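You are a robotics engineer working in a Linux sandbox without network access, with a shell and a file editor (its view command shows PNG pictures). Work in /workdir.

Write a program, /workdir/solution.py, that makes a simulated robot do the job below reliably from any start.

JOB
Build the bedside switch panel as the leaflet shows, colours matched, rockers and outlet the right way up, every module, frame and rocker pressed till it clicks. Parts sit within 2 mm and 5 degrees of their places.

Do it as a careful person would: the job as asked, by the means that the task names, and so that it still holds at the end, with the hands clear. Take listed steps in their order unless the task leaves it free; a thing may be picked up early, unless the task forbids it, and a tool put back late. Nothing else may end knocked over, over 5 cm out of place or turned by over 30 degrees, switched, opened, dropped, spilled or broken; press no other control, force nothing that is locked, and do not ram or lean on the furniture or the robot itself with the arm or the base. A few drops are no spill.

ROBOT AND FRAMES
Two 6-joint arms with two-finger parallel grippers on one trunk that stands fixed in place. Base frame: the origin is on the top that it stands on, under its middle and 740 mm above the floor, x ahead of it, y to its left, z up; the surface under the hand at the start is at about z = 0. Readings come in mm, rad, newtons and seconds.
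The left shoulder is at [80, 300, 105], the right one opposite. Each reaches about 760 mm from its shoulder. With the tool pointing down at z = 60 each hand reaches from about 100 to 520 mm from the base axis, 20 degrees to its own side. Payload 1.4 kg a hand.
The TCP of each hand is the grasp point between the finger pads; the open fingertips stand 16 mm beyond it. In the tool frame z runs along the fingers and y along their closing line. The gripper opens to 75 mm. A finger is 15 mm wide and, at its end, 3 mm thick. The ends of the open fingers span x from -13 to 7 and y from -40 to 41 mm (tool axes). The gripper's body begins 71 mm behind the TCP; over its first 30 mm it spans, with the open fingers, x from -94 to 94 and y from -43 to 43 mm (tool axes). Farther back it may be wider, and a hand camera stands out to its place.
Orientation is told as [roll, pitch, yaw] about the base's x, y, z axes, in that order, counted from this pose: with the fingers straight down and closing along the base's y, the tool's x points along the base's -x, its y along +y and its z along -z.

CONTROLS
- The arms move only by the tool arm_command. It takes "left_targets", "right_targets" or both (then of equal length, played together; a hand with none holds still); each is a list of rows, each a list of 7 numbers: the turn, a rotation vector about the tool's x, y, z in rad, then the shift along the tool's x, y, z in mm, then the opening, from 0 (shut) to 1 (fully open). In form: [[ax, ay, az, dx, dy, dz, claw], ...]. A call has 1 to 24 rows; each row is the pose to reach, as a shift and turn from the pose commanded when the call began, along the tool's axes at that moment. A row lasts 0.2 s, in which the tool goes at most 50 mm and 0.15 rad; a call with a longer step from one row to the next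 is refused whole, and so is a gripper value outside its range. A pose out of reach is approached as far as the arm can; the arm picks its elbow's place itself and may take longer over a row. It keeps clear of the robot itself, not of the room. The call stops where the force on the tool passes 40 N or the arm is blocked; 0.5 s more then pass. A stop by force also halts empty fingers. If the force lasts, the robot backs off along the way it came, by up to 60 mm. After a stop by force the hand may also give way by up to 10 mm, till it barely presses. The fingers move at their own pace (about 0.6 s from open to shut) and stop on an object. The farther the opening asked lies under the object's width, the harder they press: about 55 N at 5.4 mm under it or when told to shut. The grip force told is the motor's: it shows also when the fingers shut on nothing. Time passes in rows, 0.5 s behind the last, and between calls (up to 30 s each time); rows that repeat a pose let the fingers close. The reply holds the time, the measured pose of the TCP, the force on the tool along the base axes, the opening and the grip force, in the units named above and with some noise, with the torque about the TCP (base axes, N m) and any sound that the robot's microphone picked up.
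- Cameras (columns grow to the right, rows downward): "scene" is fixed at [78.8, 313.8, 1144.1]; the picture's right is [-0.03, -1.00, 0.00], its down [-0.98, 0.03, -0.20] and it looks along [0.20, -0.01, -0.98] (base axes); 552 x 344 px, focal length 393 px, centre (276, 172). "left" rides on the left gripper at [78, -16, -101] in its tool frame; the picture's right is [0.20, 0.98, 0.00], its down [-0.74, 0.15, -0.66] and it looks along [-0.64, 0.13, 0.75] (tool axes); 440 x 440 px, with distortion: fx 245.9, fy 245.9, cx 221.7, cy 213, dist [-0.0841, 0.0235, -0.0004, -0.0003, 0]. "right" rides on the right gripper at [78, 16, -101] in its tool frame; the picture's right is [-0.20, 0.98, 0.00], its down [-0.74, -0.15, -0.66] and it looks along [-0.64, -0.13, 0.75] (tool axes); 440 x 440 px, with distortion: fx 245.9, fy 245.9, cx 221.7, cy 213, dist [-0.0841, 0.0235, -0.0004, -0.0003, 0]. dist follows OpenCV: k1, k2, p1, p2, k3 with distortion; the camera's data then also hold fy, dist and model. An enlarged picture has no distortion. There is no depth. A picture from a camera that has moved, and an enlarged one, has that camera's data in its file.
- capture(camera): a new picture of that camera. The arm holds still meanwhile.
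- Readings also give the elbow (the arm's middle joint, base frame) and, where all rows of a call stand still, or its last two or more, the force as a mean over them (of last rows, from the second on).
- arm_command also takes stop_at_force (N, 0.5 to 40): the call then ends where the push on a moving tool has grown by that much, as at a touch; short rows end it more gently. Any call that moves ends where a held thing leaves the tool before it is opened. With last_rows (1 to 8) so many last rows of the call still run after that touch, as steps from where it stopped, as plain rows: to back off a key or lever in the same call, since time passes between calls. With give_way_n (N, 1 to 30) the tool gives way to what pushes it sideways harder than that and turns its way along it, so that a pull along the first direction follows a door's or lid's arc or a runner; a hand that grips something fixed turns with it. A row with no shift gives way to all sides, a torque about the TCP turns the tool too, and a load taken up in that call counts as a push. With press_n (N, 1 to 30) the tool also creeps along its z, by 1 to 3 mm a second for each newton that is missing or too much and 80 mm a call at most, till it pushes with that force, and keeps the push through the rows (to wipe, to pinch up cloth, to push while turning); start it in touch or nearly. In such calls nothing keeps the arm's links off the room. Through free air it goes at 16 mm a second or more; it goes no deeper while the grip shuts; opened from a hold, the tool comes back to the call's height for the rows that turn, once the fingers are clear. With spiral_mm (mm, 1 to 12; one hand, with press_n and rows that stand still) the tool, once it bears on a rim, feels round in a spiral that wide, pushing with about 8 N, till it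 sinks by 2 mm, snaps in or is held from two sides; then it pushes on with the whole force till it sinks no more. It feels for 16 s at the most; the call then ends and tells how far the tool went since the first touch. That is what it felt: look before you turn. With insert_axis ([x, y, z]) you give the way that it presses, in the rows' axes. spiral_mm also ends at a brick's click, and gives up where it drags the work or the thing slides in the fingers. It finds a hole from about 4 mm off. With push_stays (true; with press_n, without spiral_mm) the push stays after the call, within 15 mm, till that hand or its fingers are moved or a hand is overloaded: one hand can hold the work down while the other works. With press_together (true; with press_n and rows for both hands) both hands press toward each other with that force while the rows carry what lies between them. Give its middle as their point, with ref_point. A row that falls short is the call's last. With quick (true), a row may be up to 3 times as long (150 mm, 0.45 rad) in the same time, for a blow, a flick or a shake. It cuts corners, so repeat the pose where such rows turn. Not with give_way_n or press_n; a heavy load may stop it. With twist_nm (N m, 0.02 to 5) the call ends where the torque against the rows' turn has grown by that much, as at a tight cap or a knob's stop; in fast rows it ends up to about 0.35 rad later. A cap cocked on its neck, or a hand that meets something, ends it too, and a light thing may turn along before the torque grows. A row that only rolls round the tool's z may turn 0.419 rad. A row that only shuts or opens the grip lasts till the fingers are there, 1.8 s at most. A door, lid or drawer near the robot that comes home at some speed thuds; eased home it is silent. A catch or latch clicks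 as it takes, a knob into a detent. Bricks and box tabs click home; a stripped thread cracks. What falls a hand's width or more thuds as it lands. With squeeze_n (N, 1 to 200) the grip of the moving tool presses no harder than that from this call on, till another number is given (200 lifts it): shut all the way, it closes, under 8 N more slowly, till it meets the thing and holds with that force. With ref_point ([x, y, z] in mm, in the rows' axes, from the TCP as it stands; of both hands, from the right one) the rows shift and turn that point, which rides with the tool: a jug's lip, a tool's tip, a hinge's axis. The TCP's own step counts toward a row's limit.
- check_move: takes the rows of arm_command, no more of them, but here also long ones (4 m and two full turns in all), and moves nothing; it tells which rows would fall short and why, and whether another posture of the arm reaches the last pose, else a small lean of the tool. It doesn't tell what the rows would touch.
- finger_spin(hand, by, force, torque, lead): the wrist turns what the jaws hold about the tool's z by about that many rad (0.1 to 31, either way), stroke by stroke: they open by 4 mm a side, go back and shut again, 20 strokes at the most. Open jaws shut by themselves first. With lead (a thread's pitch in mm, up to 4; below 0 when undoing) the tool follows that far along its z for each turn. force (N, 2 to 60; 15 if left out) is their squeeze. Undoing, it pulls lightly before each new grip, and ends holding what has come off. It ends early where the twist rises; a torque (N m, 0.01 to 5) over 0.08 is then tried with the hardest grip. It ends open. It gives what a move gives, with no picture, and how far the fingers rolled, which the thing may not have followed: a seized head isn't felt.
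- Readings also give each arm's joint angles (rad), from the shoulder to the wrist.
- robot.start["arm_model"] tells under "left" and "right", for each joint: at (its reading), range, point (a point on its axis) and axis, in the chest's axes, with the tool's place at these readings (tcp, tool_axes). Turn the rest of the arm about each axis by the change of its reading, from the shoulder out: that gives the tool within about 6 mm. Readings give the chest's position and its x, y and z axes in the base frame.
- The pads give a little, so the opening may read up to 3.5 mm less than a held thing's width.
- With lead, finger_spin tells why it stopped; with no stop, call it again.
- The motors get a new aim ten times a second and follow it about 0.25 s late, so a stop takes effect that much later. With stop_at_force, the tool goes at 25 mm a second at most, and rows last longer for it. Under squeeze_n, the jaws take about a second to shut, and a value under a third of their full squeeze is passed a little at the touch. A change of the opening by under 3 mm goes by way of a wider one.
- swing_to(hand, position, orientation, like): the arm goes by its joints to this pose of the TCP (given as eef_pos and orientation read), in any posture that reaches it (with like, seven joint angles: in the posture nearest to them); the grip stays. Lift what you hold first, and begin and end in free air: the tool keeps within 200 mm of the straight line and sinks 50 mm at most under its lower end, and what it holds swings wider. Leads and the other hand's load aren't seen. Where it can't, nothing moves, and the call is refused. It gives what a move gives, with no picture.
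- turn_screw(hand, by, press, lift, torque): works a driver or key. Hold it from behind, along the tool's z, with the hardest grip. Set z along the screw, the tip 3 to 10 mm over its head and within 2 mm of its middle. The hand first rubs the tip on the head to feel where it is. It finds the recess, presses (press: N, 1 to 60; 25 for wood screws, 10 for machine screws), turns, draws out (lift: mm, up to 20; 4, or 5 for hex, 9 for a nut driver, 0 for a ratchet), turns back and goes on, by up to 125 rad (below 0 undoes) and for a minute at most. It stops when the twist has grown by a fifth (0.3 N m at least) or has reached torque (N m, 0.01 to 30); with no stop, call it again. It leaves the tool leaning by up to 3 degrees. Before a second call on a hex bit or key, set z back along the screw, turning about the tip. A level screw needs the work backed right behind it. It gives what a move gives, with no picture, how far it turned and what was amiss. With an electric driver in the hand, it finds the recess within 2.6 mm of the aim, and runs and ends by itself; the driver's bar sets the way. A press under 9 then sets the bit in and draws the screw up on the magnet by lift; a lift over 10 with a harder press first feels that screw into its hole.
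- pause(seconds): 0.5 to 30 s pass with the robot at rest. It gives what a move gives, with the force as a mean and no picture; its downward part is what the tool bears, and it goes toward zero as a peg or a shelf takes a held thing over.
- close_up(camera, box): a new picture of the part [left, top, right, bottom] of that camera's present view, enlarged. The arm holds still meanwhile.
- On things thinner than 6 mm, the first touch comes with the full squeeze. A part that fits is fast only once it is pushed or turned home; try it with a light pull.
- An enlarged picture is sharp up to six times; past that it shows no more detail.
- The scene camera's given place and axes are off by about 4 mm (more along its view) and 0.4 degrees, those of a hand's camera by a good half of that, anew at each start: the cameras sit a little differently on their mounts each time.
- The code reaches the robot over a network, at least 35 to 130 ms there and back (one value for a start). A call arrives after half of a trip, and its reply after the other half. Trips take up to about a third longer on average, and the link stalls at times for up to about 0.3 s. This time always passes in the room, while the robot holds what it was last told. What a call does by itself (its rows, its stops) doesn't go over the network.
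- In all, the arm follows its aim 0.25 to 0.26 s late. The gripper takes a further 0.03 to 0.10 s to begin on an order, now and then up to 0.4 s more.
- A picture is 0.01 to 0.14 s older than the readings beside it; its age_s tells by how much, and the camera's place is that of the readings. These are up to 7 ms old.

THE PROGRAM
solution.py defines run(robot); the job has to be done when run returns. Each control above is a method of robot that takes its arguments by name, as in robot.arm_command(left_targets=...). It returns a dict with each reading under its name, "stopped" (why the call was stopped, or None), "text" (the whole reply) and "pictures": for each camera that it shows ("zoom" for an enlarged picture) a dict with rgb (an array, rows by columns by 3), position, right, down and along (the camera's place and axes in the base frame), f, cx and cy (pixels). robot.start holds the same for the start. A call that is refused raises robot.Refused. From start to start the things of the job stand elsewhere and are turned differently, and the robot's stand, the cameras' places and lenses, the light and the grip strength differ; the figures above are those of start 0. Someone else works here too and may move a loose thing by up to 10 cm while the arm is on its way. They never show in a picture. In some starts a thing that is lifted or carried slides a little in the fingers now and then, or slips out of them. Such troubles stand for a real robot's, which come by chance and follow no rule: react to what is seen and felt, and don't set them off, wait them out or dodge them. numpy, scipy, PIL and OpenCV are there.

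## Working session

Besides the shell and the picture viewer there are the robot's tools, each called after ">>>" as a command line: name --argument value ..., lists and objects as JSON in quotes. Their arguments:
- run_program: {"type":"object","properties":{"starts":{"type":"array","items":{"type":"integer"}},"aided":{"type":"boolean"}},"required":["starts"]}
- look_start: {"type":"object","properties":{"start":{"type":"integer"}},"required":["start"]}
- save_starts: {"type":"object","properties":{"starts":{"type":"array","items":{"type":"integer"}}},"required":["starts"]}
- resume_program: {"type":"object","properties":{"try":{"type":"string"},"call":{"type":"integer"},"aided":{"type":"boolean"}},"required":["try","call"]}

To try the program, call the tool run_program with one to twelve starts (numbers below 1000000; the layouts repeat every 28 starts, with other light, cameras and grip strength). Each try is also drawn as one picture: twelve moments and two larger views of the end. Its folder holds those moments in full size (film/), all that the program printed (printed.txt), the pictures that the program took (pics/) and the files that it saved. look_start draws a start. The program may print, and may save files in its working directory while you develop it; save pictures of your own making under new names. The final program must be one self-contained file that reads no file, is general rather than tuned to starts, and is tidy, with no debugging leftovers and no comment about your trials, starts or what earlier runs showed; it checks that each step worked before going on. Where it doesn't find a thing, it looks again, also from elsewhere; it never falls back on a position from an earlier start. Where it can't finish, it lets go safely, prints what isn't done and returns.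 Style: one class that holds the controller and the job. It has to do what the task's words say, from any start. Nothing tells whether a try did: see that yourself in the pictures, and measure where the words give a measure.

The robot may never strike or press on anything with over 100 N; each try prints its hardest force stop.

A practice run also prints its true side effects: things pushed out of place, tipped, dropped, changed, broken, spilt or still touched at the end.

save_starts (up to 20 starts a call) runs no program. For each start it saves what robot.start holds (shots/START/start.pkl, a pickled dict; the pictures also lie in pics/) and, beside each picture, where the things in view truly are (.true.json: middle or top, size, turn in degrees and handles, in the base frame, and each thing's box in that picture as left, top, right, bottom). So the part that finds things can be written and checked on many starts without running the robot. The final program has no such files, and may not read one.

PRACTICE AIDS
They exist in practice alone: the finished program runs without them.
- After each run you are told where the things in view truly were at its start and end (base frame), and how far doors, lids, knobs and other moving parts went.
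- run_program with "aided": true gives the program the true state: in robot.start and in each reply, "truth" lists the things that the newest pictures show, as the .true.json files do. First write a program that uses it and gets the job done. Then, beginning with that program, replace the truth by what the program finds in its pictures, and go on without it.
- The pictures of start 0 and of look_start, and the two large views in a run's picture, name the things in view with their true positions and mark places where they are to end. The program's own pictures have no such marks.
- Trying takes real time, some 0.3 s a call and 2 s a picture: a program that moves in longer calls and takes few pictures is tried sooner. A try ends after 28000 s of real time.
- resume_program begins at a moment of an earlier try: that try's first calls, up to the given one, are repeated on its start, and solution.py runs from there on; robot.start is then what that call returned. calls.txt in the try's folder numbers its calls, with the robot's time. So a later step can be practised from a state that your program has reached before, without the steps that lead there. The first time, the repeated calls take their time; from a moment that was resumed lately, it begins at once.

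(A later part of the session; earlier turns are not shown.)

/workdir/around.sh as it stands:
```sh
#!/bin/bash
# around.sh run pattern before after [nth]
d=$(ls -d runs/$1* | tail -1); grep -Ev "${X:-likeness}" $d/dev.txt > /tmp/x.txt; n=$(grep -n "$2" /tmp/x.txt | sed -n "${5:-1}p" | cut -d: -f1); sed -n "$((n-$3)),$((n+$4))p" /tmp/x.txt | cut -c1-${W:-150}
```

>>> run_program --starts '[56,57,58,59,60,61,62,63,64,65,66,67]' --aided true

```text
start 56: the program ran to its end; ended at 1366 s after 543 calls; force stops 0; side effects: none; picture: runs/026_start56/film.png
truly, at the start (base frame, mm): switch box middle [250.0, 321.0, 26.0], turned -84.0 degrees; red switch module middle [127.0, 571.0, 18.0], turned 118.0 degrees; do-not-disturb rocker middle [218.0, 23.0, 5.0], turned 79.0 degrees; green switch module middle [395.0, 684.0, 18.0], turned -112.0 degrees; make-up-room rocker middle [232.0, 67.0, 5.0], turned -98.0 degrees; blue switch module middle [393.0, 522.0, 18.0], turned -175.0 degrees; bed lamp rocker middle [284.0, -18.0, 5.0], turned -47.0 degrees; yellow switch module middle [189.0, 586.0, 18.0], turned 16.0 degrees; desk lamp rocker middle [347.0, 57.0, 5.0], turned -114.0 degrees; grey switch module middle [330.0, 564.0, 18.0], turned -94.0 degrees; master rocker middle [434.0, -19.0, 5.0], turned 40.0 degrees; outlet module middle [283.0, 646.0, 18.0], turned 104.0 degrees; cover frame middle [474.0, 519.0, 6.0], turned 102.0 degrees; cover frame middle [415.0, 385.0, 6.0], turned -95.0 degrees; cover frame middle [416.0, 254.0, 6.0], turned -97.0 degrees; cover frame middle [446.0, 133.0, 6.0], turned -93.0 degrees
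truly, at the end (base frame, mm): switch box middle [250.0, 321.0, 26.0], turned -84.0 degrees; red switch module middle [234.0, 460.0, 46.0], turned 96.0 degrees; do-not-disturb rocker middle [234.0, 460.0, 65.0], turned -84.0 degrees; green switch module middle [237.0, 438.0, 46.0], turned -84.0 degrees; make-up-room rocker middle [237.0, 438.0, 66.0], turned -82.0 degrees; blue switch module middle [244.0, 375.0, 46.0], turned 97.0 degrees; bed lamp rocker middle [244.0, 375.0, 65.0], turned -83.0 degrees; yellow switch module middle [246.0, 352.0, 46.0], turned -83.0 degrees; desk lamp rocker middle [246.0, 352.0, 65.0], turned -83.0 degrees; grey switch module middle [255.0, 278.0, 46.0], turned 96.0 degrees; master rocker middle [255.0, 278.0, 65.0], turned -84.0 degrees; outlet module middle [265.0, 193.0, 46.0], turned -84.0 degrees; cover frame middle [236.0, 449.0, 58.0], turned 96.0 degrees; cover frame middle [245.0, 364.0, 58.0], turned 97.0 degrees; cover frame middle [255.0, 278.0, 58.0], turned 96.0 degrees; cover frame middle [265.0, 193.0, 58.0], turned -174.0 degrees
grey rocker: the spot for it is not free
The panel is built.

start 57: the program ran to its end; ended at 1092 s after 455 calls; force stops 0; side effects: none; picture: runs/026_start57/film.png
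truly, at the start (base frame, mm): switch box middle [264.0, 301.0, 26.0], turned -97.0 degrees; red switch module middle [151.0, 559.0, 18.0], turned -63.0 degrees; do-not-disturb rocker middle [370.0, -44.0, 5.0], turned 82.0 degrees; green switch module middle [492.0, 687.0, 18.0], turned -136.0 degrees; make-up-room rocker middle [114.0, 111.0, 5.0], turned -76.0 degrees; blue switch module middle [496.0, 612.0, 18.0], turned 51.0 degrees; bed lamp rocker middle [228.0, 17.0, 5.0], turned -3.0 degrees; yellow switch module middle [214.0, 563.0, 18.0], turned 10.0 degrees; desk lamp rocker middle [295.0, 54.0, 5.0], turned 62.0 degrees; grey switch module middle [368.0, 558.0, 18.0], turned -102.0 degrees; master rocker middle [434.0, 27.0, 5.0], turned -155.0 degrees; outlet module middle [329.0, 668.0, 18.0], turned -37.0 degrees; cover frame middle [455.0, 493.0, 6.0], turned 1.0 degrees; cover frame middle [462.0, 381.0, 6.0], turned -99.0 degrees; cover frame middle [452.0, 263.0, 6.0], turned -79.0 degrees; cover frame middle [416.0, 148.0, 6.0], turned -99.0 degrees
truly, at the end (base frame, mm): switch box middle [264.0, 301.0, 26.0], turned -97.0 degrees; red switch module middle [281.0, 440.0, 46.0], turned -97.0 degrees; do-not-disturb rocker middle [281.0, 440.0, 65.0], turned -97.0 degrees; green switch module middle [278.0, 418.0, 46.0], turned -97.0 degrees; make-up-room rocker middle [278.0, 418.0, 65.0], turned -97.0 degrees; blue switch module middle [271.0, 355.0, 46.0], turned 83.0 degrees; bed lamp rocker middle [271.0, 355.0, 65.0], turned -97.0 degrees; yellow switch module middle [268.0, 332.0, 46.0], turned -97.0 degrees; desk lamp rocker middle [268.0, 332.0, 65.0], turned -96.0 degrees; grey switch module middle [259.0, 258.0, 46.0],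 turned 83.0 degrees; master rocker middle [259.0, 258.0, 65.0], turned -97.0 degrees; outlet module middle [249.0, 173.0, 46.0], turned -97.0 degrees; cover frame middle [280.0, 429.0, 58.0], turned -7.0 degrees; cover frame middle [270.0, 344.0, 58.0], turned 83.0 degrees; cover frame middle [259.0, 258.0, 58.0], turned 174.0 degrees; cover frame middle [249.0, 173.0, 58.0], turned -97.0 degrees
The panel is built.

start 58: the program ran to its end; ended at 1175 s after 476 calls; force stops 0; side effects: none; picture: runs/026_start58/film.png
truly, at the start (base frame, mm): switch box middle [314.0, 313.0, 26.0], turned -88.0 degrees; red switch module middle [140.0, 528.0, 18.0], turned 107.0 degrees; do-not-disturb rocker middle [276.0, -4.0, 5.0], turned -20.0 degrees; green switch module middle [554.0, 646.0, 18.0], turned -45.0 degrees; make-up-room rocker middle [193.0, 141.0, 5.0], turned -174.0 degrees; blue switch module middle [483.0, 558.0, 18.0], turned 93.0 degrees; bed lamp rocker middle [207.0, 20.0, 5.0], turned 31.0 degrees; yellow switch module middle [233.0, 637.0, 18.0], turned -20.0 degrees; desk lamp rocker middle [316.0, 66.0, 5.0], turned 116.0 degrees; grey switch module middle [323.0, 580.0, 18.0], turned 69.0 degrees; master rocker middle [383.0, 45.0, 5.0], turned -105.0 degrees; outlet module middle [407.0, 653.0, 18.0], turned -2.0 degrees; cover frame middle [478.0, 473.0, 6.0], turned 89.0 degrees; cover frame middle [437.0, 368.0, 6.0], turned -90.0 degrees; cover frame middle [454.0, 257.0, 6.0], turned 71.0 degrees; cover frame middle [444.0, 134.0, 6.0], turned -85.0 degrees
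truly, at the end (base frame, mm): switch box middle [314.0, 313.0, 26.0], turned -88.0 degrees; red switch module middle [310.0, 454.0, 46.0], turned 92.0 degrees; do-not-disturb rocker middle [310.0, 454.0, 65.0], turned -88.0 degrees; green switch module middle [311.0, 431.0, 46.0], turned 91.0 degrees; make-up-room rocker middle [311.0, 431.0, 65.0], turned -88.0 degrees; blue switch module middle [313.0, 368.0, 46.0], turned -88.0 degrees; bed lamp rocker middle [313.0, 368.0, 65.0], turned -88.0 degrees; yellow switch module middle [313.0, 345.0, 46.0], turned 92.0 degrees; desk lamp rocker middle [313.0, 345.0, 65.0], turned -88.0 degrees; grey switch module middle [315.0, 270.0, 46.0], turned -88.0 degrees; master rocker middle [315.0, 270.0, 65.0], turned -88.0 degrees; outlet module middle [318.0, 184.0, 46.0], turned -88.0 degrees; cover frame middle [310.0, 442.0, 58.0], turned 92.0 degrees; cover frame middle [313.0, 356.0, 58.0], turned -179.0 degrees; cover frame middle [315.0, 270.0, 58.0], turned -89.0 degrees; cover frame middle [318.0, 184.0, 58.0], turned -179.0 degrees
The panel is built.

start 59: the program ran to its end; ended at 1451 s after 557 calls; force stops 0; side effects: none; picture: runs/026_start59/film.png
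truly, at the start (base frame, mm): switch box middle [252.0, 421.0, 26.0], turned -84.0 degrees; red switch module middle [252.0, 679.0, 18.0], turned 96.0 degrees; do-not-disturb rocker middle [391.0, 116.0, 5.0], turned -10.0 degrees; green switch module middle [493.0, 748.0, 18.0], turned -116.0 degrees; make-up-room rocker middle [218.0, 171.0, 5.0], turned -29.0 degrees; blue switch module middle [409.0, 761.0, 18.0], turned -137.0 degrees; bed lamp rocker middle [172.0, 26.0, 5.0], turned 85.0 degrees; yellow switch module middle [114.0, 668.0, 18.0], turned 40.0 degrees; desk lamp rocker middle [329.0, 148.0, 5.0], turned -91.0 degrees; grey switch module middle [407.0, 679.0, 18.0], turned -99.0 degrees; master rocker middle [478.0, 84.0, 5.0], turned -45.0 degrees; outlet module middle [330.0, 762.0, 18.0], turned 173.0 degrees; cover frame middle [453.0, 573.0, 6.0], turned -86.0 degrees; cover frame middle [474.0, 455.0, 6.0], turned -87.0 degrees; cover frame middle [444.0, 348.0, 6.0], turned 7.0 degrees; cover frame middle [445.0, 234.0, 6.0], turned -80.0 degrees
truly, at the end (base frame, mm): switch box middle [252.0, 421.0, 26.0], turned -84.0 degrees; red switch module middle [237.0, 561.0, 46.0], turned 96.0 degrees; do-not-disturb rocker middle [237.0, 561.0, 65.0], turned -84.0 degrees; green switch module middle [239.0, 538.0, 46.0], turned 97.0 degrees; make-up-room rocker middle [239.0, 538.0, 65.0], turned -82.0 degrees; blue switch module middle [246.0, 475.0, 46.0], turned 96.0 degrees; bed lamp rocker middle [246.0, 475.0, 65.0], turned -85.0 degrees; yellow switch module middle [249.0, 453.0, 46.0], turned 97.0 degrees; desk lamp rocker middle [249.0, 453.0, 65.0], turned -84.0 degrees; grey switch module middle [256.0, 379.0, 46.0],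 turned 96.0 degrees; master rocker middle [256.0, 379.0, 65.0], turned -84.0 degrees; outlet module middle [266.0, 293.0, 46.0], turned -84.0 degrees; cover frame middle [238.0, 550.0, 58.0], turned -84.0 degrees; cover frame middle [247.0, 464.0, 58.0], turned -84.0 degrees; cover frame middle [256.0, 379.0, 58.0], turned -84.0 degrees; cover frame middle [266.0, 293.0, 58.0], turned -174.0 degrees
The panel is built.

start 60: the program ran to its end; ended at 1367 s after 551 calls; force stops 0; side effects: none; picture: runs/026_start60/film.png
truly, at the start (base frame, mm): switch box middle [287.0, 304.0, 26.0], turned -90.0 degrees; red switch module middle [288.0, 566.0, 18.0], turned -1.0 degrees; do-not-disturb rocker middle [446.0, 58.0, 5.0], turned -109.0 degrees; green switch module middle [349.0, 661.0, 18.0], turned 51.0 degrees; make-up-room rocker middle [155.0, 99.0, 5.0], turned 40.0 degrees; blue switch module middle [481.0, 594.0, 18.0], turned -172.0 degrees; bed lamp rocker middle [180.0, -46.0, 5.0], turned -104.0 degrees; yellow switch module middle [87.0, 539.0, 18.0], turned 61.0 degrees; desk lamp rocker middle [374.0, 22.0, 5.0], turned 171.0 degrees; grey switch module middle [347.0, 582.0, 18.0], turned -95.0 degrees; master rocker middle [515.0, 31.0, 5.0], turned -110.0 degrees; outlet module middle [201.0, 590.0, 18.0], turned -67.0 degrees; cover frame middle [437.0, 482.0, 6.0], turned -90.0 degrees; cover frame middle [440.0, 365.0, 6.0], turned -98.0 degrees; cover frame middle [445.0, 254.0, 6.0], turned -94.0 degrees; cover frame middle [457.0, 142.0, 6.0], turned -86.0 degrees
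truly, at the end (base frame, mm): switch box middle [287.0, 304.0, 26.0], turned -90.0 degrees; red switch module middle [286.0, 445.0, 46.0], turned 90.0 degrees; do-not-disturb rocker middle [286.0, 445.0, 65.0], turned -90.0 degrees; green switch module middle [286.0, 422.0, 46.0], turned -89.0 degrees; make-up-room rocker middle [286.0, 422.0, 65.0], turned -90.0 degrees; blue switch module middle [287.0, 359.0, 46.0], turned -89.0 degrees; bed lamp rocker middle [287.0, 359.0, 65.0], turned -89.0 degrees; yellow switch module middle [287.0, 336.0, 46.0], turned -89.0 degrees; desk lamp rocker middle [287.0, 336.0, 65.0], turned -89.0 degrees; grey switch module middle [288.0, 262.0, 46.0], turned 90.0 degrees; master rocker middle [288.0, 262.0, 65.0], turned -90.0 degrees; outlet module middle [288.0, 175.0, 46.0], turned -90.0 degrees; cover frame middle [287.0, 433.0, 58.0], turned 180.0 degrees; cover frame middle [287.0, 347.0, 58.0], turned -180.0 degrees; cover frame middle [287.0, 261.0, 58.0], turned -90.0 degrees; cover frame middle [288.0, 175.0, 58.0], turned -90.0 degrees
The panel is built.

start 61: the program ran to its end; ended at 2501 s after 1004 calls; force stops 0; side effects: module outlet is still touched; picture: runs/026_start61/film.png
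truly, at the start (base frame, mm): switch box middle [278.0, 326.0, 26.0], turned -89.0 degrees; red switch module middle [217.0, 582.0, 18.0], turned 53.0 degrees; do-not-disturb rocker middle [344.0, -33.0, 5.0], turned -79.0 degrees; green switch module middle [580.0, 633.0, 18.0], turned 74.0 degrees; make-up-room rocker middle [148.0, 75.0, 5.0], turned 15.0 degrees; blue switch module middle [447.0, 587.0, 18.0], turned 133.0 degrees; bed lamp rocker middle [207.0, -53.0, 5.0], turned -123.0 degrees; yellow switch module middle [225.0, 684.0, 18.0], turned 111.0 degrees; desk lamp rocker middle [276.0, 18.0, 5.0], turned -127.0 degrees; grey switch module middle [371.0, 595.0, 18.0], turned -74.0 degrees; master rocker middle [477.0, 14.0, 5.0], turned -83.0 degrees; outlet module middle [329.0, 671.0, 18.0], turned -107.0 degrees; cover frame middle [427.0, 481.0, 6.0], turned -83.0 degrees; cover frame middle [437.0, 368.0, 6.0], turned -90.0 degrees; cover frame middle [431.0, 250.0, 6.0], turned 20.0 degrees; cover frame middle [476.0, 122.0, 6.0], turned -97.0 degrees
truly, at the end (base frame, mm): switch box middle [278.0, 326.0, 26.0], turned -89.0 degrees; red switch module middle [275.0, 466.0, 46.0], turned 92.0 degrees; do-not-disturb rocker middle [344.0, -33.0, 5.0], turned -79.0 degrees; green switch module middle [275.0, 443.0, 46.0], turned 92.0 degrees; make-up-room rocker middle [148.0, 75.0, 5.0], turned 15.0 degrees; blue switch module middle [277.0, 380.0, 46.0], turned -88.0 degrees; bed lamp rocker middle [207.0, -53.0, 5.0], turned -123.0 degrees; yellow switch module middle [277.0, 357.0, 46.0], turned -88.0 degrees; desk lamp rocker middle [276.0, 18.0, 5.0], turned -127.0 degrees; grey switch module middle [279.0, 283.0, 46.0], turned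 91.0 degrees; master rocker middle [477.0, 14.0, 5.0], turned -83.0 degrees; outlet module middle [310.0, 136.0, 270.0], turned -168.0 degrees; cover frame middle [427.0, 481.0, 6.0], turned -83.0 degrees; cover frame middle [431.0, 250.0, 6.0], turned 20.0 degrees; cover frame middle [476.0, 122.0, 6.0], turned -97.0 degrees; drip grid middle [322.0, -123.0, 13.0], turned 0.0 degrees
green module: the left hand does not reach there
outlet: it is nowhere to be seen
outlet: it is nowhere to be seen
outlet: it is nowhere to be seen
outlet: it is nowhere to be seen
outlet: it is nowhere to be seen
outlet: it is nowhere to be seen
outlet: it is nowhere to be seen
outlet: it is nowhere to be seen
outlet: it is nowhere to be seen
outlet: it is nowhere to be seen
Not done: outlet, frame 1, frame 2, frame 3, frame 4, red rocker, green rocker, blue rocker, yellow rocker, grey rocker

start 62: the program ran to its end; ended at 1394 s after 544 calls; force stops 0; side effects: none; picture: runs/026_start62/film.png
truly, at the start (base frame, mm): switch box middle [223.0, 105.0, 26.0], turned -101.0 degrees; red switch module middle [227.0, 352.0, 18.0], turned 94.0 degrees; do-not-disturb rocker middle [205.0, -246.0, 5.0], turned -164.0 degrees; green switch module middle [373.0, 394.0, 18.0], turned -105.0 degrees; make-up-room rocker middle [113.0, -158.0, 5.0], turned -79.0 degrees; blue switch module middle [468.0, 450.0, 18.0], turned -87.0 degrees; bed lamp rocker middle [149.0, -203.0, 5.0], turned 92.0 degrees; desk lamp rocker middle [354.0, -160.0, 5.0], turned -172.0 degrees; grey switch module middle [311.0, 361.0, 18.0], turned -90.0 degrees; master rocker middle [425.0, -169.0, 5.0], turned 39.0 degrees; outlet module middle [355.0, 460.0, 18.0], turned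 56.0 degrees; cover frame middle [456.0, 301.0, 6.0], turned -55.0 degrees; cover frame middle [475.0, 176.0, 6.0], turned -86.0 degrees; cover frame middle [404.0, 64.0, 6.0], turned 169.0 degrees; cover frame middle [432.0, -57.0, 6.0], turned -96.0 degrees; body wash bottle middle [412.0, -395.0, 65.0], turned -90.0 degrees
truly, at the end (base frame, mm): switch box middle [223.0, 105.0, 26.0], turned -101.0 degrees; red switch module middle [249.0, 243.0, 46.0], turned -101.0 degrees; do-not-disturb rocker middle [249.0, 243.0, 65.0], turned -101.0 degrees; green switch module middle [245.0, 220.0, 46.0], turned 79.0 degrees; make-up-room rocker middle [245.0, 220.0, 65.0], turned -100.0 degrees; blue switch module middle [233.0, 158.0, 46.0], turned 79.0 degrees; bed lamp rocker middle [233.0, 158.0, 65.0], turned -101.0 degrees; yellow switch module middle [229.0, 136.0, 46.0], turned 80.0 degrees; desk lamp rocker middle [229.0, 136.0, 65.0], turned -99.0 degrees; grey switch module middle [215.0, 63.0, 46.0], turned 79.0 degrees; master rocker middle [215.0, 63.0, 65.0], turned -100.0 degrees; outlet module middle [199.0, -22.0, 46.0], turned -101.0 degrees; cover frame middle [247.0, 232.0, 58.0], turned 169.0 degrees; cover frame middle [231.0, 147.0, 58.0], turned 79.0 degrees; cover frame middle [215.0, 63.0, 58.0], turned -11.0 degrees; cover frame middle [199.0, -22.0, 58.0], turned -101.0 degrees
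The panel is built.

start 63: the program ran to its end; ended at 1315 s after 528 calls; force stops 0; side effects: none; picture: runs/026_start63/film.png
truly, at the start (base frame, mm): switch box middle [278.0, 320.0, 26.0], turned -88.0 degrees; red switch module middle [260.0, 591.0, 18.0], turned -112.0 degrees; do-not-disturb rocker middle [399.0, -28.0, 5.0], turned 61.0 degrees; green switch module middle [547.0, 676.0, 18.0], turned 88.0 degrees; make-up-room rocker middle [153.0, 140.0, 5.0], turned -86.0 degrees; blue switch module middle [479.0, 569.0, 18.0], turned 77.0 degrees; bed lamp rocker middle [322.0, -29.0, 5.0], turned -86.0 degrees; yellow switch module middle [145.0, 605.0, 18.0], turned -106.0 degrees; desk lamp rocker middle [375.0, 97.0, 5.0], turned -86.0 degrees; grey switch module middle [412.0, 580.0, 18.0], turned -85.0 degrees; master rocker middle [496.0, 44.0, 5.0], turned 9.0 degrees; outlet module middle [340.0, 662.0, 18.0], turned 165.0 degrees; cover frame middle [465.0, 487.0, 6.0], turned -103.0 degrees; cover frame middle [432.0, 363.0, 6.0], turned 173.0 degrees; cover frame middle [461.0, 250.0, 6.0], turned -90.0 degrees; cover frame middle [459.0, 146.0, 6.0], turned -1.0 degrees
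truly, at the end (base frame, mm): switch box middle [279.0, 320.0, 26.0], turned -88.0 degrees; red switch module middle [275.0, 460.0, 46.0], turned -88.0 degrees; do-not-disturb rocker middle [275.0, 460.0, 65.0], turned -90.0 degrees; green switch module middle [275.0, 438.0, 46.0], turned 92.0 degrees; make-up-room rocker middle [275.0, 438.0, 65.0], turned -88.0 degrees; blue switch module middle [277.0, 374.0, 46.0], turned 92.0 degrees; bed lamp rocker middle [277.0, 374.0, 65.0], turned -87.0 degrees; yellow switch module middle [278.0, 352.0, 46.0], turned 92.0 degrees; desk lamp rocker middle [278.0, 352.0, 65.0], turned -90.0 degrees; grey switch module middle [280.0, 277.0, 46.0], turned 91.0 degrees; master rocker middle [280.0, 277.0, 65.0], turned -89.0 degrees; outlet module middle [282.0, 191.0, 46.0], turned -88.0 degrees; cover frame middle [275.0, 449.0, 58.0], turned -88.0 degrees; cover frame middle [277.0, 363.0, 58.0], turned 2.0 degrees; cover frame middle [280.0, 277.0, 58.0], turned -88.0 degrees; cover frame middle [282.0, 191.0, 58.0], turned 2.0 degrees
The panel is built.

start 64: the program ran to its end; ended at 1501 s after 600 calls; force stops 0; side effects: none; picture: runs/026_start64/film.png
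truly, at the start (base frame, mm): switch box middle [286.0, 13.0, 26.0], turned -91.0 degrees; red switch module middle [159.0, 169.0, 18.0], turned 8.0 degrees; do-not-disturb rocker middle [447.0, -261.0, 5.0], turned 79.0 degrees; green switch module middle [420.0, 378.0, 18.0], turned -173.0 degrees; make-up-room rocker middle [87.0, -79.0, 5.0], turned 128.0 degrees; blue switch module middle [461.0, 271.0, 18.0], turned -93.0 degrees; bed lamp rocker middle [203.0, -385.0, 5.0], turned -17.0 degrees; yellow switch module middle [178.0, 258.0, 18.0], turned -69.0 degrees; desk lamp rocker middle [237.0, -271.0, 5.0], turned -82.0 degrees; grey switch module middle [341.0, 256.0, 18.0], turned -145.0 degrees; master rocker middle [431.0, -325.0, 5.0], turned 81.0 degrees; outlet module middle [316.0, 371.0, 18.0], turned -115.0 degrees; cover frame middle [437.0, 187.0, 6.0], turned -83.0 degrees; cover frame middle [458.0, 72.0, 6.0], turned 175.0 degrees; cover frame middle [455.0, -34.0, 6.0], turned -85.0 degrees; cover frame middle [457.0, -187.0, 6.0], turned -2.0 degrees
truly, at the end (base frame, mm): switch box middle [286.0, 13.0, 26.0], turned -91.0 degrees; do-not-disturb rocker middle [289.0, 153.0, 65.0], turned -92.0 degrees; green switch module middle [289.0, 130.0, 46.0], turned 89.0 degrees; make-up-room rocker middle [289.0, 130.0, 65.0], turned -91.0 degrees; blue switch module middle [287.0, 67.0, 46.0], turned 89.0 degrees; bed lamp rocker middle [287.0, 67.0, 65.0], turned -91.0 degrees; yellow switch module middle [287.0, 44.0, 46.0], turned 89.0 degrees; desk lamp rocker middle [287.0, 44.0, 65.0], turned -90.0 degrees; grey switch module middle [285.0, -30.0, 46.0], turned -92.0 degrees; master rocker middle [285.0, -30.0, 65.0], turned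 -91.0 degrees; outlet module middle [283.0, -116.0, 46.0], turned -91.0 degrees; cover frame middle [289.0, 142.0, 58.0], turned 179.0 degrees; cover frame middle [287.0, 56.0, 58.0], turned 179.0 degrees; cover frame middle [285.0, -30.0, 58.0], turned -91.0 degrees; cover frame middle [283.0, -116.0, 58.0], turned -2.0 degrees; conditioner bottle middle [332.0, -495.0, 65.0], turned -90.0 degrees
yellow rocker: the left hand does not reach there
yellow rocker: the left hand does not reach there
yellow rocker: the spot for it is not free
The panel is built.

start 65: the program ran to its end; ended at 1362 s after 555 calls; force stops 0; side effects: none; picture: runs/026_start65/film.png
truly, at the start (base frame, mm): switch box middle [282.0, 317.0, 26.0], turned -99.0 degrees; red switch module middle [161.0, 568.0, 18.0], turned -82.0 degrees; do-not-disturb rocker middle [335.0, -23.0, 5.0], turned 136.0 degrees; green switch module middle [416.0, 680.0, 18.0], turned -63.0 degrees; make-up-room rocker middle [247.0, 37.0, 5.0], turned -11.0 degrees; blue switch module middle [518.0, 597.0, 18.0], turned -97.0 degrees; bed lamp rocker middle [170.0, 47.0, 5.0], turned 5.0 degrees; yellow switch module middle [136.0, 633.0, 18.0], turned -69.0 degrees; desk lamp rocker middle [317.0, 69.0, 5.0], turned 33.0 degrees; grey switch module middle [323.0, 563.0, 18.0], turned -173.0 degrees; master rocker middle [452.0, 20.0, 5.0], turned -70.0 degrees; outlet module middle [287.0, 630.0, 18.0], turned -6.0 degrees; cover frame middle [441.0, 491.0, 6.0], turned -89.0 degrees; cover frame middle [434.0, 380.0, 6.0], turned -90.0 degrees; cover frame middle [433.0, 246.0, 6.0], turned -86.0 degrees; cover frame middle [436.0, 144.0, 6.0], turned -90.0 degrees
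truly, at the end (base frame, mm): switch box middle [282.0, 317.0, 26.0], turned -99.0 degrees; red switch module middle [304.0, 456.0, 46.0], turned -99.0 degrees; do-not-disturb rocker middle [304.0, 456.0, 65.0], turned -99.0 degrees; green switch module middle [300.0, 433.0, 46.0], turned 81.0 degrees; make-up-room rocker middle [300.0, 433.0, 65.0], turned -99.0 degrees; blue switch module middle [291.0, 371.0, 46.0], turned 81.0 degrees; bed lamp rocker middle [291.0, 371.0, 65.0], turned -99.0 degrees; yellow switch module middle [287.0, 348.0, 46.0], turned -99.0 degrees; desk lamp rocker middle [287.0, 348.0, 65.0], turned -100.0 degrees; grey switch module middle [276.0, 275.0, 46.0], turned 81.0 degrees; master rocker middle [276.0, 275.0, 65.0], turned -99.0 degrees; outlet module middle [263.0, 190.0, 46.0], turned -99.0 degrees; cover frame middle [302.0, 445.0, 58.0], turned -99.0 degrees; cover frame middle [289.0, 360.0, 58.0], turned -98.0 degrees; cover frame middle [276.0, 275.0, 58.0], turned -99.0 degrees; cover frame middle [263.0, 190.0, 58.0], turned -99.0 degrees
green rocker: it doesn't go in
The panel is built.

start 66: the program ran to its end; ended at 1623 s after 640 calls; force stops 0; side effects: none; picture: runs/026_start66/film.png
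truly, at the start (base frame, mm): switch box middle [269.0, 117.0, 26.0], turned -89.0 degrees; red switch module middle [221.0, 379.0, 18.0], turned -99.0 degrees; do-not-disturb rocker middle [328.0, -230.0, 5.0], turned 80.0 degrees; green switch module middle [471.0, 422.0, 18.0], turned -163.0 degrees; make-up-room rocker middle [210.0, -121.0, 5.0], turned 110.0 degrees; blue switch module middle [407.0, 380.0, 18.0], turned -87.0 degrees; bed lamp rocker middle [226.0, -226.0, 5.0], turned -72.0 degrees; yellow switch module middle [188.0, 457.0, 18.0], turned -111.0 degrees; desk lamp rocker middle [281.0, -166.0, 5.0], turned -160.0 degrees; grey switch module middle [325.0, 365.0, 18.0], turned -107.0 degrees; master rocker middle [452.0, -190.0, 5.0], turned -110.0 degrees; outlet module middle [366.0, 454.0, 18.0], turned -91.0 degrees; cover frame middle [422.0, 292.0, 6.0], turned -85.0 degrees; cover frame middle [399.0, 166.0, 6.0], turned -97.0 degrees; cover frame middle [457.0, 50.0, 6.0], turned -90.0 degrees; cover frame middle [439.0, -72.0, 6.0], turned -86.0 degrees
truly, at the end (base frame, mm): switch box middle [269.0, 117.0, 26.0], turned -89.0 degrees; red switch module middle [266.0, 258.0, 46.0], turned 92.0 degrees; do-not-disturb rocker middle [266.0, 258.0, 65.0], turned -88.0 degrees; green switch module middle [267.0, 235.0, 46.0], turned 91.0 degrees; make-up-room rocker middle [267.0, 235.0, 65.0], turned -89.0 degrees; blue switch module middle [268.0, 172.0, 46.0], turned 91.0 degrees; bed lamp rocker middle [268.0, 172.0, 65.0], turned -89.0 degrees; yellow switch module middle [268.0, 149.0, 46.0], turned -88.0 degrees; desk lamp rocker middle [268.0, 149.0, 65.0], turned -89.0 degrees; grey switch module middle [270.0,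 74.0, 46.0], turned 91.0 degrees; master rocker middle [270.0, 74.0, 65.0], turned -89.0 degrees; outlet module middle [272.0, -12.0, 46.0], turned -89.0 degrees; cover frame middle [266.0, 246.0, 58.0], turned -179.0 degrees; cover frame middle [268.0, 160.0, 58.0], turned 91.0 degrees; cover frame middle [270.0, 74.0, 58.0], turned -89.0 degrees; cover frame middle [272.0, -12.0, 58.0], turned -89.0 degrees
The panel is built.

start 67: the program ran to its end; ended at 2504 s after 1290 calls; force stops 0; side effects: module main is still touched; picture: runs/026_start67/film.png
truly, at the start (base frame, mm): switch box middle [294.0, 302.0, 26.0], turned -90.0 degrees; red switch module middle [82.0, 455.0, 18.0], turned 169.0 degrees; do-not-disturb rocker middle [221.0, -62.0, 5.0], turned 9.0 degrees; green switch module middle [347.0, 584.0, 18.0], turned -15.0 degrees; make-up-room rocker middle [171.0, 101.0, 5.0], turned 126.0 degrees; blue switch module middle [483.0, 569.0, 18.0], turned -28.0 degrees; bed lamp rocker middle [288.0, -4.0, 5.0], turned 152.0 degrees; yellow switch module middle [293.0, 566.0, 18.0], turned 6.0 degrees; desk lamp rocker middle [242.0, 67.0, 5.0], turned -128.0 degrees; grey switch module middle [206.0, 584.0, 18.0], turned 29.0 degrees; master rocker middle [423.0, -27.0, 5.0], turned -114.0 degrees; outlet module middle [343.0, 679.0, 18.0], turned -95.0 degrees; cover frame middle [480.0, 479.0, 6.0], turned -90.0 degrees; cover frame middle [434.0, 377.0, 6.0], turned -88.0 degrees; cover frame middle [450.0, 243.0, 6.0], turned 94.0 degrees; cover frame middle [443.0, 131.0, 6.0], turned -86.0 degrees
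truly, at the end (base frame, mm): switch box middle [294.0, 302.0, 26.0], turned -90.0 degrees; red switch module middle [294.0, 162.0, 46.0], turned 90.0 degrees; green switch module middle [294.0, 185.0, 46.0], turned -90.0 degrees; make-up-room rocker middle [171.0, 101.0, 5.0], turned 126.0 degrees; blue switch module middle [294.0, 248.0, 46.0], turned -90.0 degrees; bed lamp rocker middle [288.0, -4.0, 5.0], turned 152.0 degrees; yellow switch module middle [294.0, 270.0, 46.0], turned 90.0 degrees; desk lamp rocker middle [242.0, 67.0, 5.0], turned -128.0 degrees; grey switch module middle [325.0, 128.0, 327.0], turned -144.0 degrees; master rocker middle [423.0, -27.0, 5.0], turned -114.0 degrees; outlet module middle [343.0, 679.0, 18.0], turned -95.0 degrees; cover frame middle [480.0, 479.0, 6.0], turned -90.0 degrees; cover frame middle [434.0, 377.0, 6.0], turned -88.0 degrees; cover frame middle [450.0, 243.0, 6.0], turned 94.0 degrees; cover frame middle [443.0, 131.0, 6.0], turned -86.0 degrees; shampoo bottle middle [252.0, -195.0, 65.0], turned -90.0 degrees
grey module: it is nowhere to be seen
grey module: it is nowhere to be seen
grey module: it is nowhere to be seen
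grey module: it is nowhere to be seen
grey module: it is nowhere to be seen
grey module: it is nowhere to be seen
grey module: it is nowhere to be seen
grey module: it is nowhere to be seen
grey module: it is nowhere to be seen
grey module: it is nowhere to be seen
Not done: grey module, outlet, frame 1, frame 2, frame 3, frame 4, red rocker, green rocker, blue rocker, yellow rocker, grey rocker
```

```bash
cd /workdir; X='likeness|recognise.*None' W=170 ./around.sh 026_start67 'survey' 0 34; X='likeness|recognise.*None' W=170 ./around.sh 026_start67 'take grey module' 0 60
```

```text
   0     0 survey
   0     0   resync left
   4    10   travelled left [-0.09 -0.21  0.17 -0.09 -0.86  1.83] [283. 126. 285.]
   5    10   look v0 left f 398
   5    10   fit v0 n264 score 0.66 len 235 step [2.3 1.4 1.2] [-0.   0.  -0.1]
   5    10   mount [-0.27  2.34  1.77]
   6    12   grip 0 -> 0.2
   7    12   look v1 left f 246
   7    12   fit v1 n9888 score 0.70 len 527 step [-3.6 -2.3  6.3] [-1.9 -0.6  0.7]
   7    12   fit v1 n9888 score 0.54 len 708 step [-3.1 -2.6  3.9] [-2.1 -0.7  0.6]
   7    12   fit v1 n9888 score 0.69 len 534 step [25.   3.7  7.9] [ -1.7  -0.6 -14.2]
   7    12   fit v1 n9888 score 0.55 len 677 step [25.1  3.7  7.5] [ -1.7  -0.8 -14.2]
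   7    12   fit v1 n9888 score 0.70 len 538 step [ 7.7 27.6  6.6] [-1.9 -0.5 -4.2]
   7    12   fit v1 n9888 score 0.55 len 693 step [ 8.1 27.5  5.7] [-1.9 -0.7 -4.3]
   7    12   box (301 302 0 89deg up 1.00) err 6.6 0.1 178.5deg foot 0 tilt 0 errs [ 0.  -0.3  0.2  1.1  1.9  0.   0.1  0.3] [ 5. -6. -3.]
   7    12   scan v1
   8    12     look v2 left f 566
   8    12     fit v2 n712 score 0.20 len 409 step [-1.6 -5.2  1.3] [-0.6  0.   7.2]
   8    12     fit v2 n712 score 0.10 len 408 step [ 1.6  1.4 -1.4] [-0.7  0.4  0.6]
   8    12     fit v2 n712 score 0.34 len 357 step [ 2.7 -4.  -2.9] [-0.1 -1.3  1.5]
   9    12     look v3 left f 552
   9    12     fit v3 n896 score 0.24 len 497 step [-1.2 -3.5 -1.4] [-0.1  0.4  3.3]
   9    12     fit v2 n896 score 0.29 len 403 step [ 7.6 -9.1  9.4] [ -1.4  -0.3 -15.7]
   9    12     fit v2 n896 score 0.25 len 463 step [17.6 -7.4  8.9] [-1.3 -0.1 13.4]
   9    12     fit v2 n896 score 0.29 len 463 step [ 3.8 -9.3 17.6] [-2.5  0.4 -1.6]
   9    12     fit v3 n896 score 0.25 len 464 step [ -4.3 -13.8  14.2] [-2.  -0.3 -0.7]
  10    12     look v4 left f 557
  10    12     fit v4 n896 score 0.16 len 502 step [ 1.1 -9.3  6.3] [-0.5  0.8  1.7]
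  10    12     fit v3 n834 score 0.16 len 462 step [-0.4 -2.7  1.6] [-0.6  0.2  2.7]
  11    12     look v5 left f 550
  11    12     fit v5 n834 score 0.24 len 359 step [2.6 2.2 2. ] [ 0.2 -1.   2.2]
  11    12     fit v5 n834 score 0.32 len 304 step [ 4.2 -1.3  2.1] [ 0.  -1.   2.2]
  11    12     fit v5 n834 score 0.20 len 399 step [-0.7  3.  -0.8] [0.2 0.1 2.1]
  11    12     fit v5 n834 score 0.26 len 332 step [-1.7  0.2 -0.9] [0.1 0.2 1.8]
  12    12     look v6 left f 548
 231   512 take grey module
 231   512   way left z [ 0.  0. -1.] y [0. 1. 0.] at [ 1.  0. 42.] open 65 effort 0.0 rest 0.0
 234   519   travelled left [ 1.02  0.36  0.06 -0.39 -0.01 -0.56] [206. 586.  67.]
 235   519   look v57 left f 571
 235   519   fit v57 n896 score 0.58 len 399 step [-3.2  0.6  2.6] [ 0.7  0.3 -0.2]
 235   519   recognise grey module 1.92 (200 585 3 30deg up 1.00) err -5.5 1.2 1.1deg foot 0 tilt 0
 235   519   note grey module 1.92 (202 586 0 30deg up 1.00) err -4.3 2.1 1.1deg foot 0 tilt 0
 236   524   settled miss [-0.1  0.4  0.2] [ 0.3  0.  -0. ]
 237   526   stroke to h 0.0 F 0.8: at [ 1.   0.6 -0.1] [ 0.3 -0.1  0. ] force [-0.3, 0.8, 0.5] w 64.7
 238   528   grip 0 -> 43.6
 238   528   lose grey module [200.52 585.25  20.57]
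 239   530   stroke to h 24.0 F 0.0: at [-0.2 -0.8 20.4] [-0.1  0.2 -0.2] force [0.0, 0.4, -0.9] w 43.6
 240   530   look v58 left f 431
 240   530   fit v58 n896 score 0.59 len 362 step [ 0.8  1.7 -0.5] [ 0.7  0.3 -0.1]
 240   530   fit v58 n896 score 0.59 len 363 step [ 0.8  1.8 -0.6] [ 0.8  0.4 -0.1]
 240   530   held off [ 0.2  0.8 -0.3] [-0.5  0.1  0.1]
 240   530 deliver left
 240   530   insert left (43 0 28)
 242   536     travelled left [ 0.36 -0.06  0.37 -0.29 -0.01  1.17] [295. 345. 110.]
 243   536     look v59 left f 435
 243   536     fit v59 n896 score 0.64 len 362 step [-0.9  2.  -1. ] [ 0.   0.6 -0.1]
 243   536     fit v59 n896 score 0.64 len 362 step [-1.   2.1 -1.1] [ 0.   0.7 -0.1]
 243   536     held off [-0.3  0.6  0.2] [-0.4  0.2  0.1]
 243   536     fit v59 n12736 score 0.58 len 1069 step [ 0.   0.4 -0.8] [ 0.7  0.2 -0.2]
 243   536     box (295 301 0 91deg up 1.00) err 0.5 -0.7 -178.9deg foot 0 tilt 0 errs [ 0.1 -0.7 -0.4 -0.6  0.8  3.4  0.1  0.3] [-4. -0. -6.]
 243   536     line_up left (43 0 28) (294 302 -1)
 244   542       settled miss [-0.1  0.1 -1.2] [0.1 0.  0. ]
 245   542       look v60 left f 437
 245   542       fit v60 n896 score 0.60 len 380 step [-1.3  2.  -0.6] [ 0.   0.5 -0.2]
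 245   542       fit v60 n896 score 0.60 len 379 step [-1.4  2.1 -0.7] [ 0.1  0.6 -0.1]
 245   542       held off [-0.2  1.1 -0.2] [-0.3  0.2  0.1]
 245   542       fit v60 n12736 score 0.59 len 1083 step [-0.2  0.6  0.9] [-0.1 -0.3  0. ]
 247   553       settled miss [ 0.4 -0.4 -0.3] [0.2 0.2 0.1]
 248   553       look v61 left f 437
 248   553       fit v61 n896 score 0.64 len 358 step [-0.8  1.3 -0.6] [-0.   0.6 -0.2]
 248   553       fit v61 n896 score 0.64 len 358 step [-0.9  1.4 -0.7] [-0.   0.7 -0.2]
 248   553       held off [ 0.4  0.5 -0.2] [-0.4  0.3  0.2]
 248   553       fit v61 n12736 score 0.60 len 1092 step [ 0.4 -1.   0.1] [-0.   0.  -0.2]
 249   557     stroke to h 18.0 F 3.0: at [-0.3  0.6 22.1] [ 0.1 -0.4  0.2] force [0.6, -0.2, 5.5] w 43.6
 250   559     stroke to h 29.0 F 0.0: at [-0.6 -0.3 28.7] [-0.  -0.3  0.2] force [0.1, 0.5, -0.7] w 43.6
 250   559     line_up left (43 0 28) (295 302 0)
 252   569       settled miss [-0.2 -1.   0.6] [-0.1 -0.   0.2]
 253   569       look v62 left f 435
 253   569       fit v62 n896 score 0.61 len 381 step [-1.3  2.  -1.1] [ 0.   0.6 -0.1]
 253   569       fit v62 n896 score 0.62 len 380 step [-1.3  2.1 -1.2] [ 0.1  0.8 -0. ]
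 253   569       held off [-0.3  1.   0.3] [-0.4  0.2  0. ]
 253   569       fit v62 n12736 score 0.56 len 1121 step [-0.4  0.1  0.1] [-0.1 -0.1 -0.1]
 254   573     stroke to h 18.0 F 3.0: at [ 0.4  0.5 21.6] [ 0.2 -0.4 -0.3] force [0.4, 0.3, 5.8] w 43.6
 255   575     stroke to h 29.0 F 0.0: at [ 0.7 -0.3 28.8] [-0.1 -0.3 -0.2] force [-0.3, 0.4, -1.1] w 43.6
 255   575     line_up left (43 0 28) (294 302 0)
 256   580       settled miss [ 0.   0.3 -0.1] [ 0.  -0.1 -0.1]
 257   580       look v63 left f 437
 257   580       fit v63 n896 score 0.62 len 366 step [-1.1  1.5 -0.7] [ 0.   0.6 -0.1]
 257   580       fit v63 n896 score 0.62 len 366 step [-1.2  1.6 -0.8] [0.1 0.7 0. ]
 257   580       held off [ 0.2  0.9 -0.1] [-0.4  0.2  0. ]
 257   580       fit v63 n12736 score 0.55 len 1078 step [0.2 0.3 0.4] [-0.1 -0.1  0.1]
 259   591       settled miss [-0.4  0.1 -0.2] [-0.2 -0.   0.1]
 260   591       look v64 left f 435
 260   591       fit v64 n896 score 0.61 len 380 step [-1.4  1.6 -0.8] [ 0.1  0.6 -0.1]
 260   591       fit v64 n896 score 0.61 len 380 step [-1.4  1.6 -0.9] [0.1 0.8 0. ]
 260   591       held off [0.2 1.1 0. ] [-0.5  0.1  0. ]
```

```bash
cd /workdir && X='likeness|recognise.*None' W=170 ./around.sh 026_start61 'take outlet' 0 60
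```

```text
 222   526 take outlet
 222   526   way left z [-0.52  0.   -0.85] y [-0. -1.  0.] at [ 6. -0. 43.] open 65 effort 5.7 rest 4.0
 226   536   travelled left [ 0.89  0.4   0.03 -0.94  0.21  0.3 ] [328. 665.  72.]
 227   536   look v54 left f 534
 227   536   fit v54 n834 score 0.51 len 367 step [-1.1  1.  -1. ] [0.3 0.6 0. ]
 227   536   fit v54 n834 score 0.47 len 367 step [-0.1  0.2 -0. ] [0.2 0.3 0.2]
 227   536   recognise outlet 1.85 (327 672 -1 -107deg up 1.00) err -1.4 1.3 0.3deg foot 0 tilt 0
 227   536   note outlet 1.85 (328 671 0 -107deg up 1.00) err -1.4 -0.4 0.3deg foot 0 tilt 0
 228   542   settled miss [0.8 0.3 2. ] [ 0.1 -0.3  0.1]
 229   544   stroke to h 0.0 F 0.8: at [-0.5 -1.8  1.2] [-0.1  0.  -0.1] force [-0.4, 0.9, -0.3] w 64.5
 230   546   grip 0 -> 43.5
 230   546   lose outlet [327.64 672.33  17.48]
 231   548   stroke to h 24.0 F 0.0: at [-0.8 -1.6 19.7] [-0.3  0.4  0.1] force [0.4, 1.1, -0.9] w 43.5
 232   548   look v55 left f 411
 232   548   fit v55 n834 score 0.55 len 319 step [-0.6  1.8 -0.3] [0.7 0.7 0.6]
 232   548   fit v55 n834 score 0.55 len 319 step [-0.7  2.  -0.3] [0.8 0.9 0.9]
 232   548   held off [-2.   0.4  3. ] [-0.9 -0.7 -0.1]
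 232   548 deliver left
 232   548   free_spot left .
 232   548   put_down left (135 -17 -0) (135 -17 -0)
 235   560     travelled left [-1.16  0.23  0.22 -0.41 -0.53 -1.64] [144. -15.  71.]
 236   563     stroke to h -3.0 F 3.0: at [0.7 1.2 3.5] [ 0.1 -0.3  0. ] force [0.9, 0.0, 5.6] w 43.5
 237   564     stroke to h 0.0 F 0.5: at [-0.5  0.1  0.7] [ 0.  0. -0.] force [0.9, -0.9, 0.2] w 43.5
 238   566     grip 61.5 -> 61.7
 238   566 take outlet
 238   566   way left z [ 0.  0. -1.] y [0. 1. 0.] at [ 0.  0. 42.] open 65 effort 0.3 rest 0.3
 242   577   travelled left [-1.2   0.21  0.25 -0.45  0.01  1.55] [136. -18.  69.]
 243   577   look v56 left f 578
 243   577   fit v56 n834 score 0.60 len 368 step [1.5 2.6 3.5] [-0.5  0.6 -0.9]
 243   577   fit v56 n834 score 0.58 len 422 step [-0.1 -0.3  0.2] [-0.3  0.1 -0.1]
 243   577   recognise outlet 1.79 (137 -15 3 22deg up 1.00) err -1.3 -3.4 -0.4deg foot 0 tilt 0
 243   577   note outlet 1.79 (139 -13 0 22deg up 1.00) err 0.7 -2.0 -0.4deg foot 0 tilt 0
 244   583   settled miss [0.5 0.  1.3] [-0.2 -0.2  0. ]
 245   585   stroke to h 0.0 F 0.8: at [0.4 0.8 1.7] [-0.1 -0.1  0. ] force [-0.4, -0.1, 0.3] w 64.4
 246   587   grip 0 -> 43.7
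 246   587   lose outlet [136.73 -14.42  21.96]
 247   589   stroke to h 24.0 F 0.0: at [-0.2  1.  21.9] [ 0.2  0.  -0.1] force [0.1, -0.2, -0.9] w 43.7
 248   589   look v57 left f 437
 248   589   fit v57 n834 score 0.63 len 316 step [ 1.  -0.1  0.1] [-0.6  0.1  0. ]
 248   589   fit v57 n834 score 0.63 len 315 step [ 1.  -0.1  0.1] [-0.7  0.1  0. ]
 248   589   held off [-0.3 -0.3  1.1] [ 0.2  0.3 -0.1]
 248   589 deliver left
 248   589   insert left (129 0 28)
 251   597     travelled left [-0.58 -0.01  0.31 -0.3   0.01 -1.01] [283. 195. 112.]
 252   597     look v58 left f 437
 252   597     fit v58 n834 score 0.48 len 331 step [ 0.6 -0.9 -1.3] [1.1 0.2 0.2]
 252   597     fit v58 n834 score 0.47 len 340 step [ 0.6 -0.9 -1.4] [1.2 0.3 0.2]
 252   597     fit v58 n834 score 0.49 len 322 step [ 0.4 -0.9 -1.4] [ 1.2  0.3 11.5]
 252   597     fit v58 n834 score 0.47 len 334 step [ 0.9 -1.  -1.4] [  1.2   0.2 -11.1]
 252   597     fit v58 n834 score 0.47 len 341 step [  0.9 -10.   -2.9] [-15.9  -0.2   0.1]
 252   597     fit v58 n834 score 0.49 len 322 step [ 0.4  8.1 -2.6] [18.4  0.7  0.2]
 252   597     held off [-0.3  0.7  2.5] [-0.2  1.1 -0.2]
 252   597     fit v58 n13632 score 0.68 len 550 step [-1.1 -0.9 -1.3] [-0.4  0.9  0.1]
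 252   597     box (280 325 0 -89deg up 1.00) err 1.8 -0.9 0.4deg foot 0 tilt 0 errs [ 0.3 -0.2 -0.6 -0.  -0.4  1.9  0.1  0.3] [-3. -0. -5.]
 252   597     line_up left (129 0 28) (279 324 -1)
 254   609       settled miss [-0.2  0.1  0.2] [-0.1  0.  -0.1]
 255   609       look v59 left f 441
 255   609       fit v59 n834 score 0.50 len 335 step [ 0.5 -0.8 -1.3] [1.3 0.4 0.2]
 255   609       fit v59 n834 score 0.50 len 337 step [ 0.5 -0.8 -1.4] [1.4 0.4 0.3]
 255   609       held off [-0.1  0.6  2.5] [-0.   1.3 -0.3]
 255   609       fit v59 n13632 score 0.69 len 550 step [ 0.3 -0.6 -0.7] [-0.3  0.1 -0.1]
```

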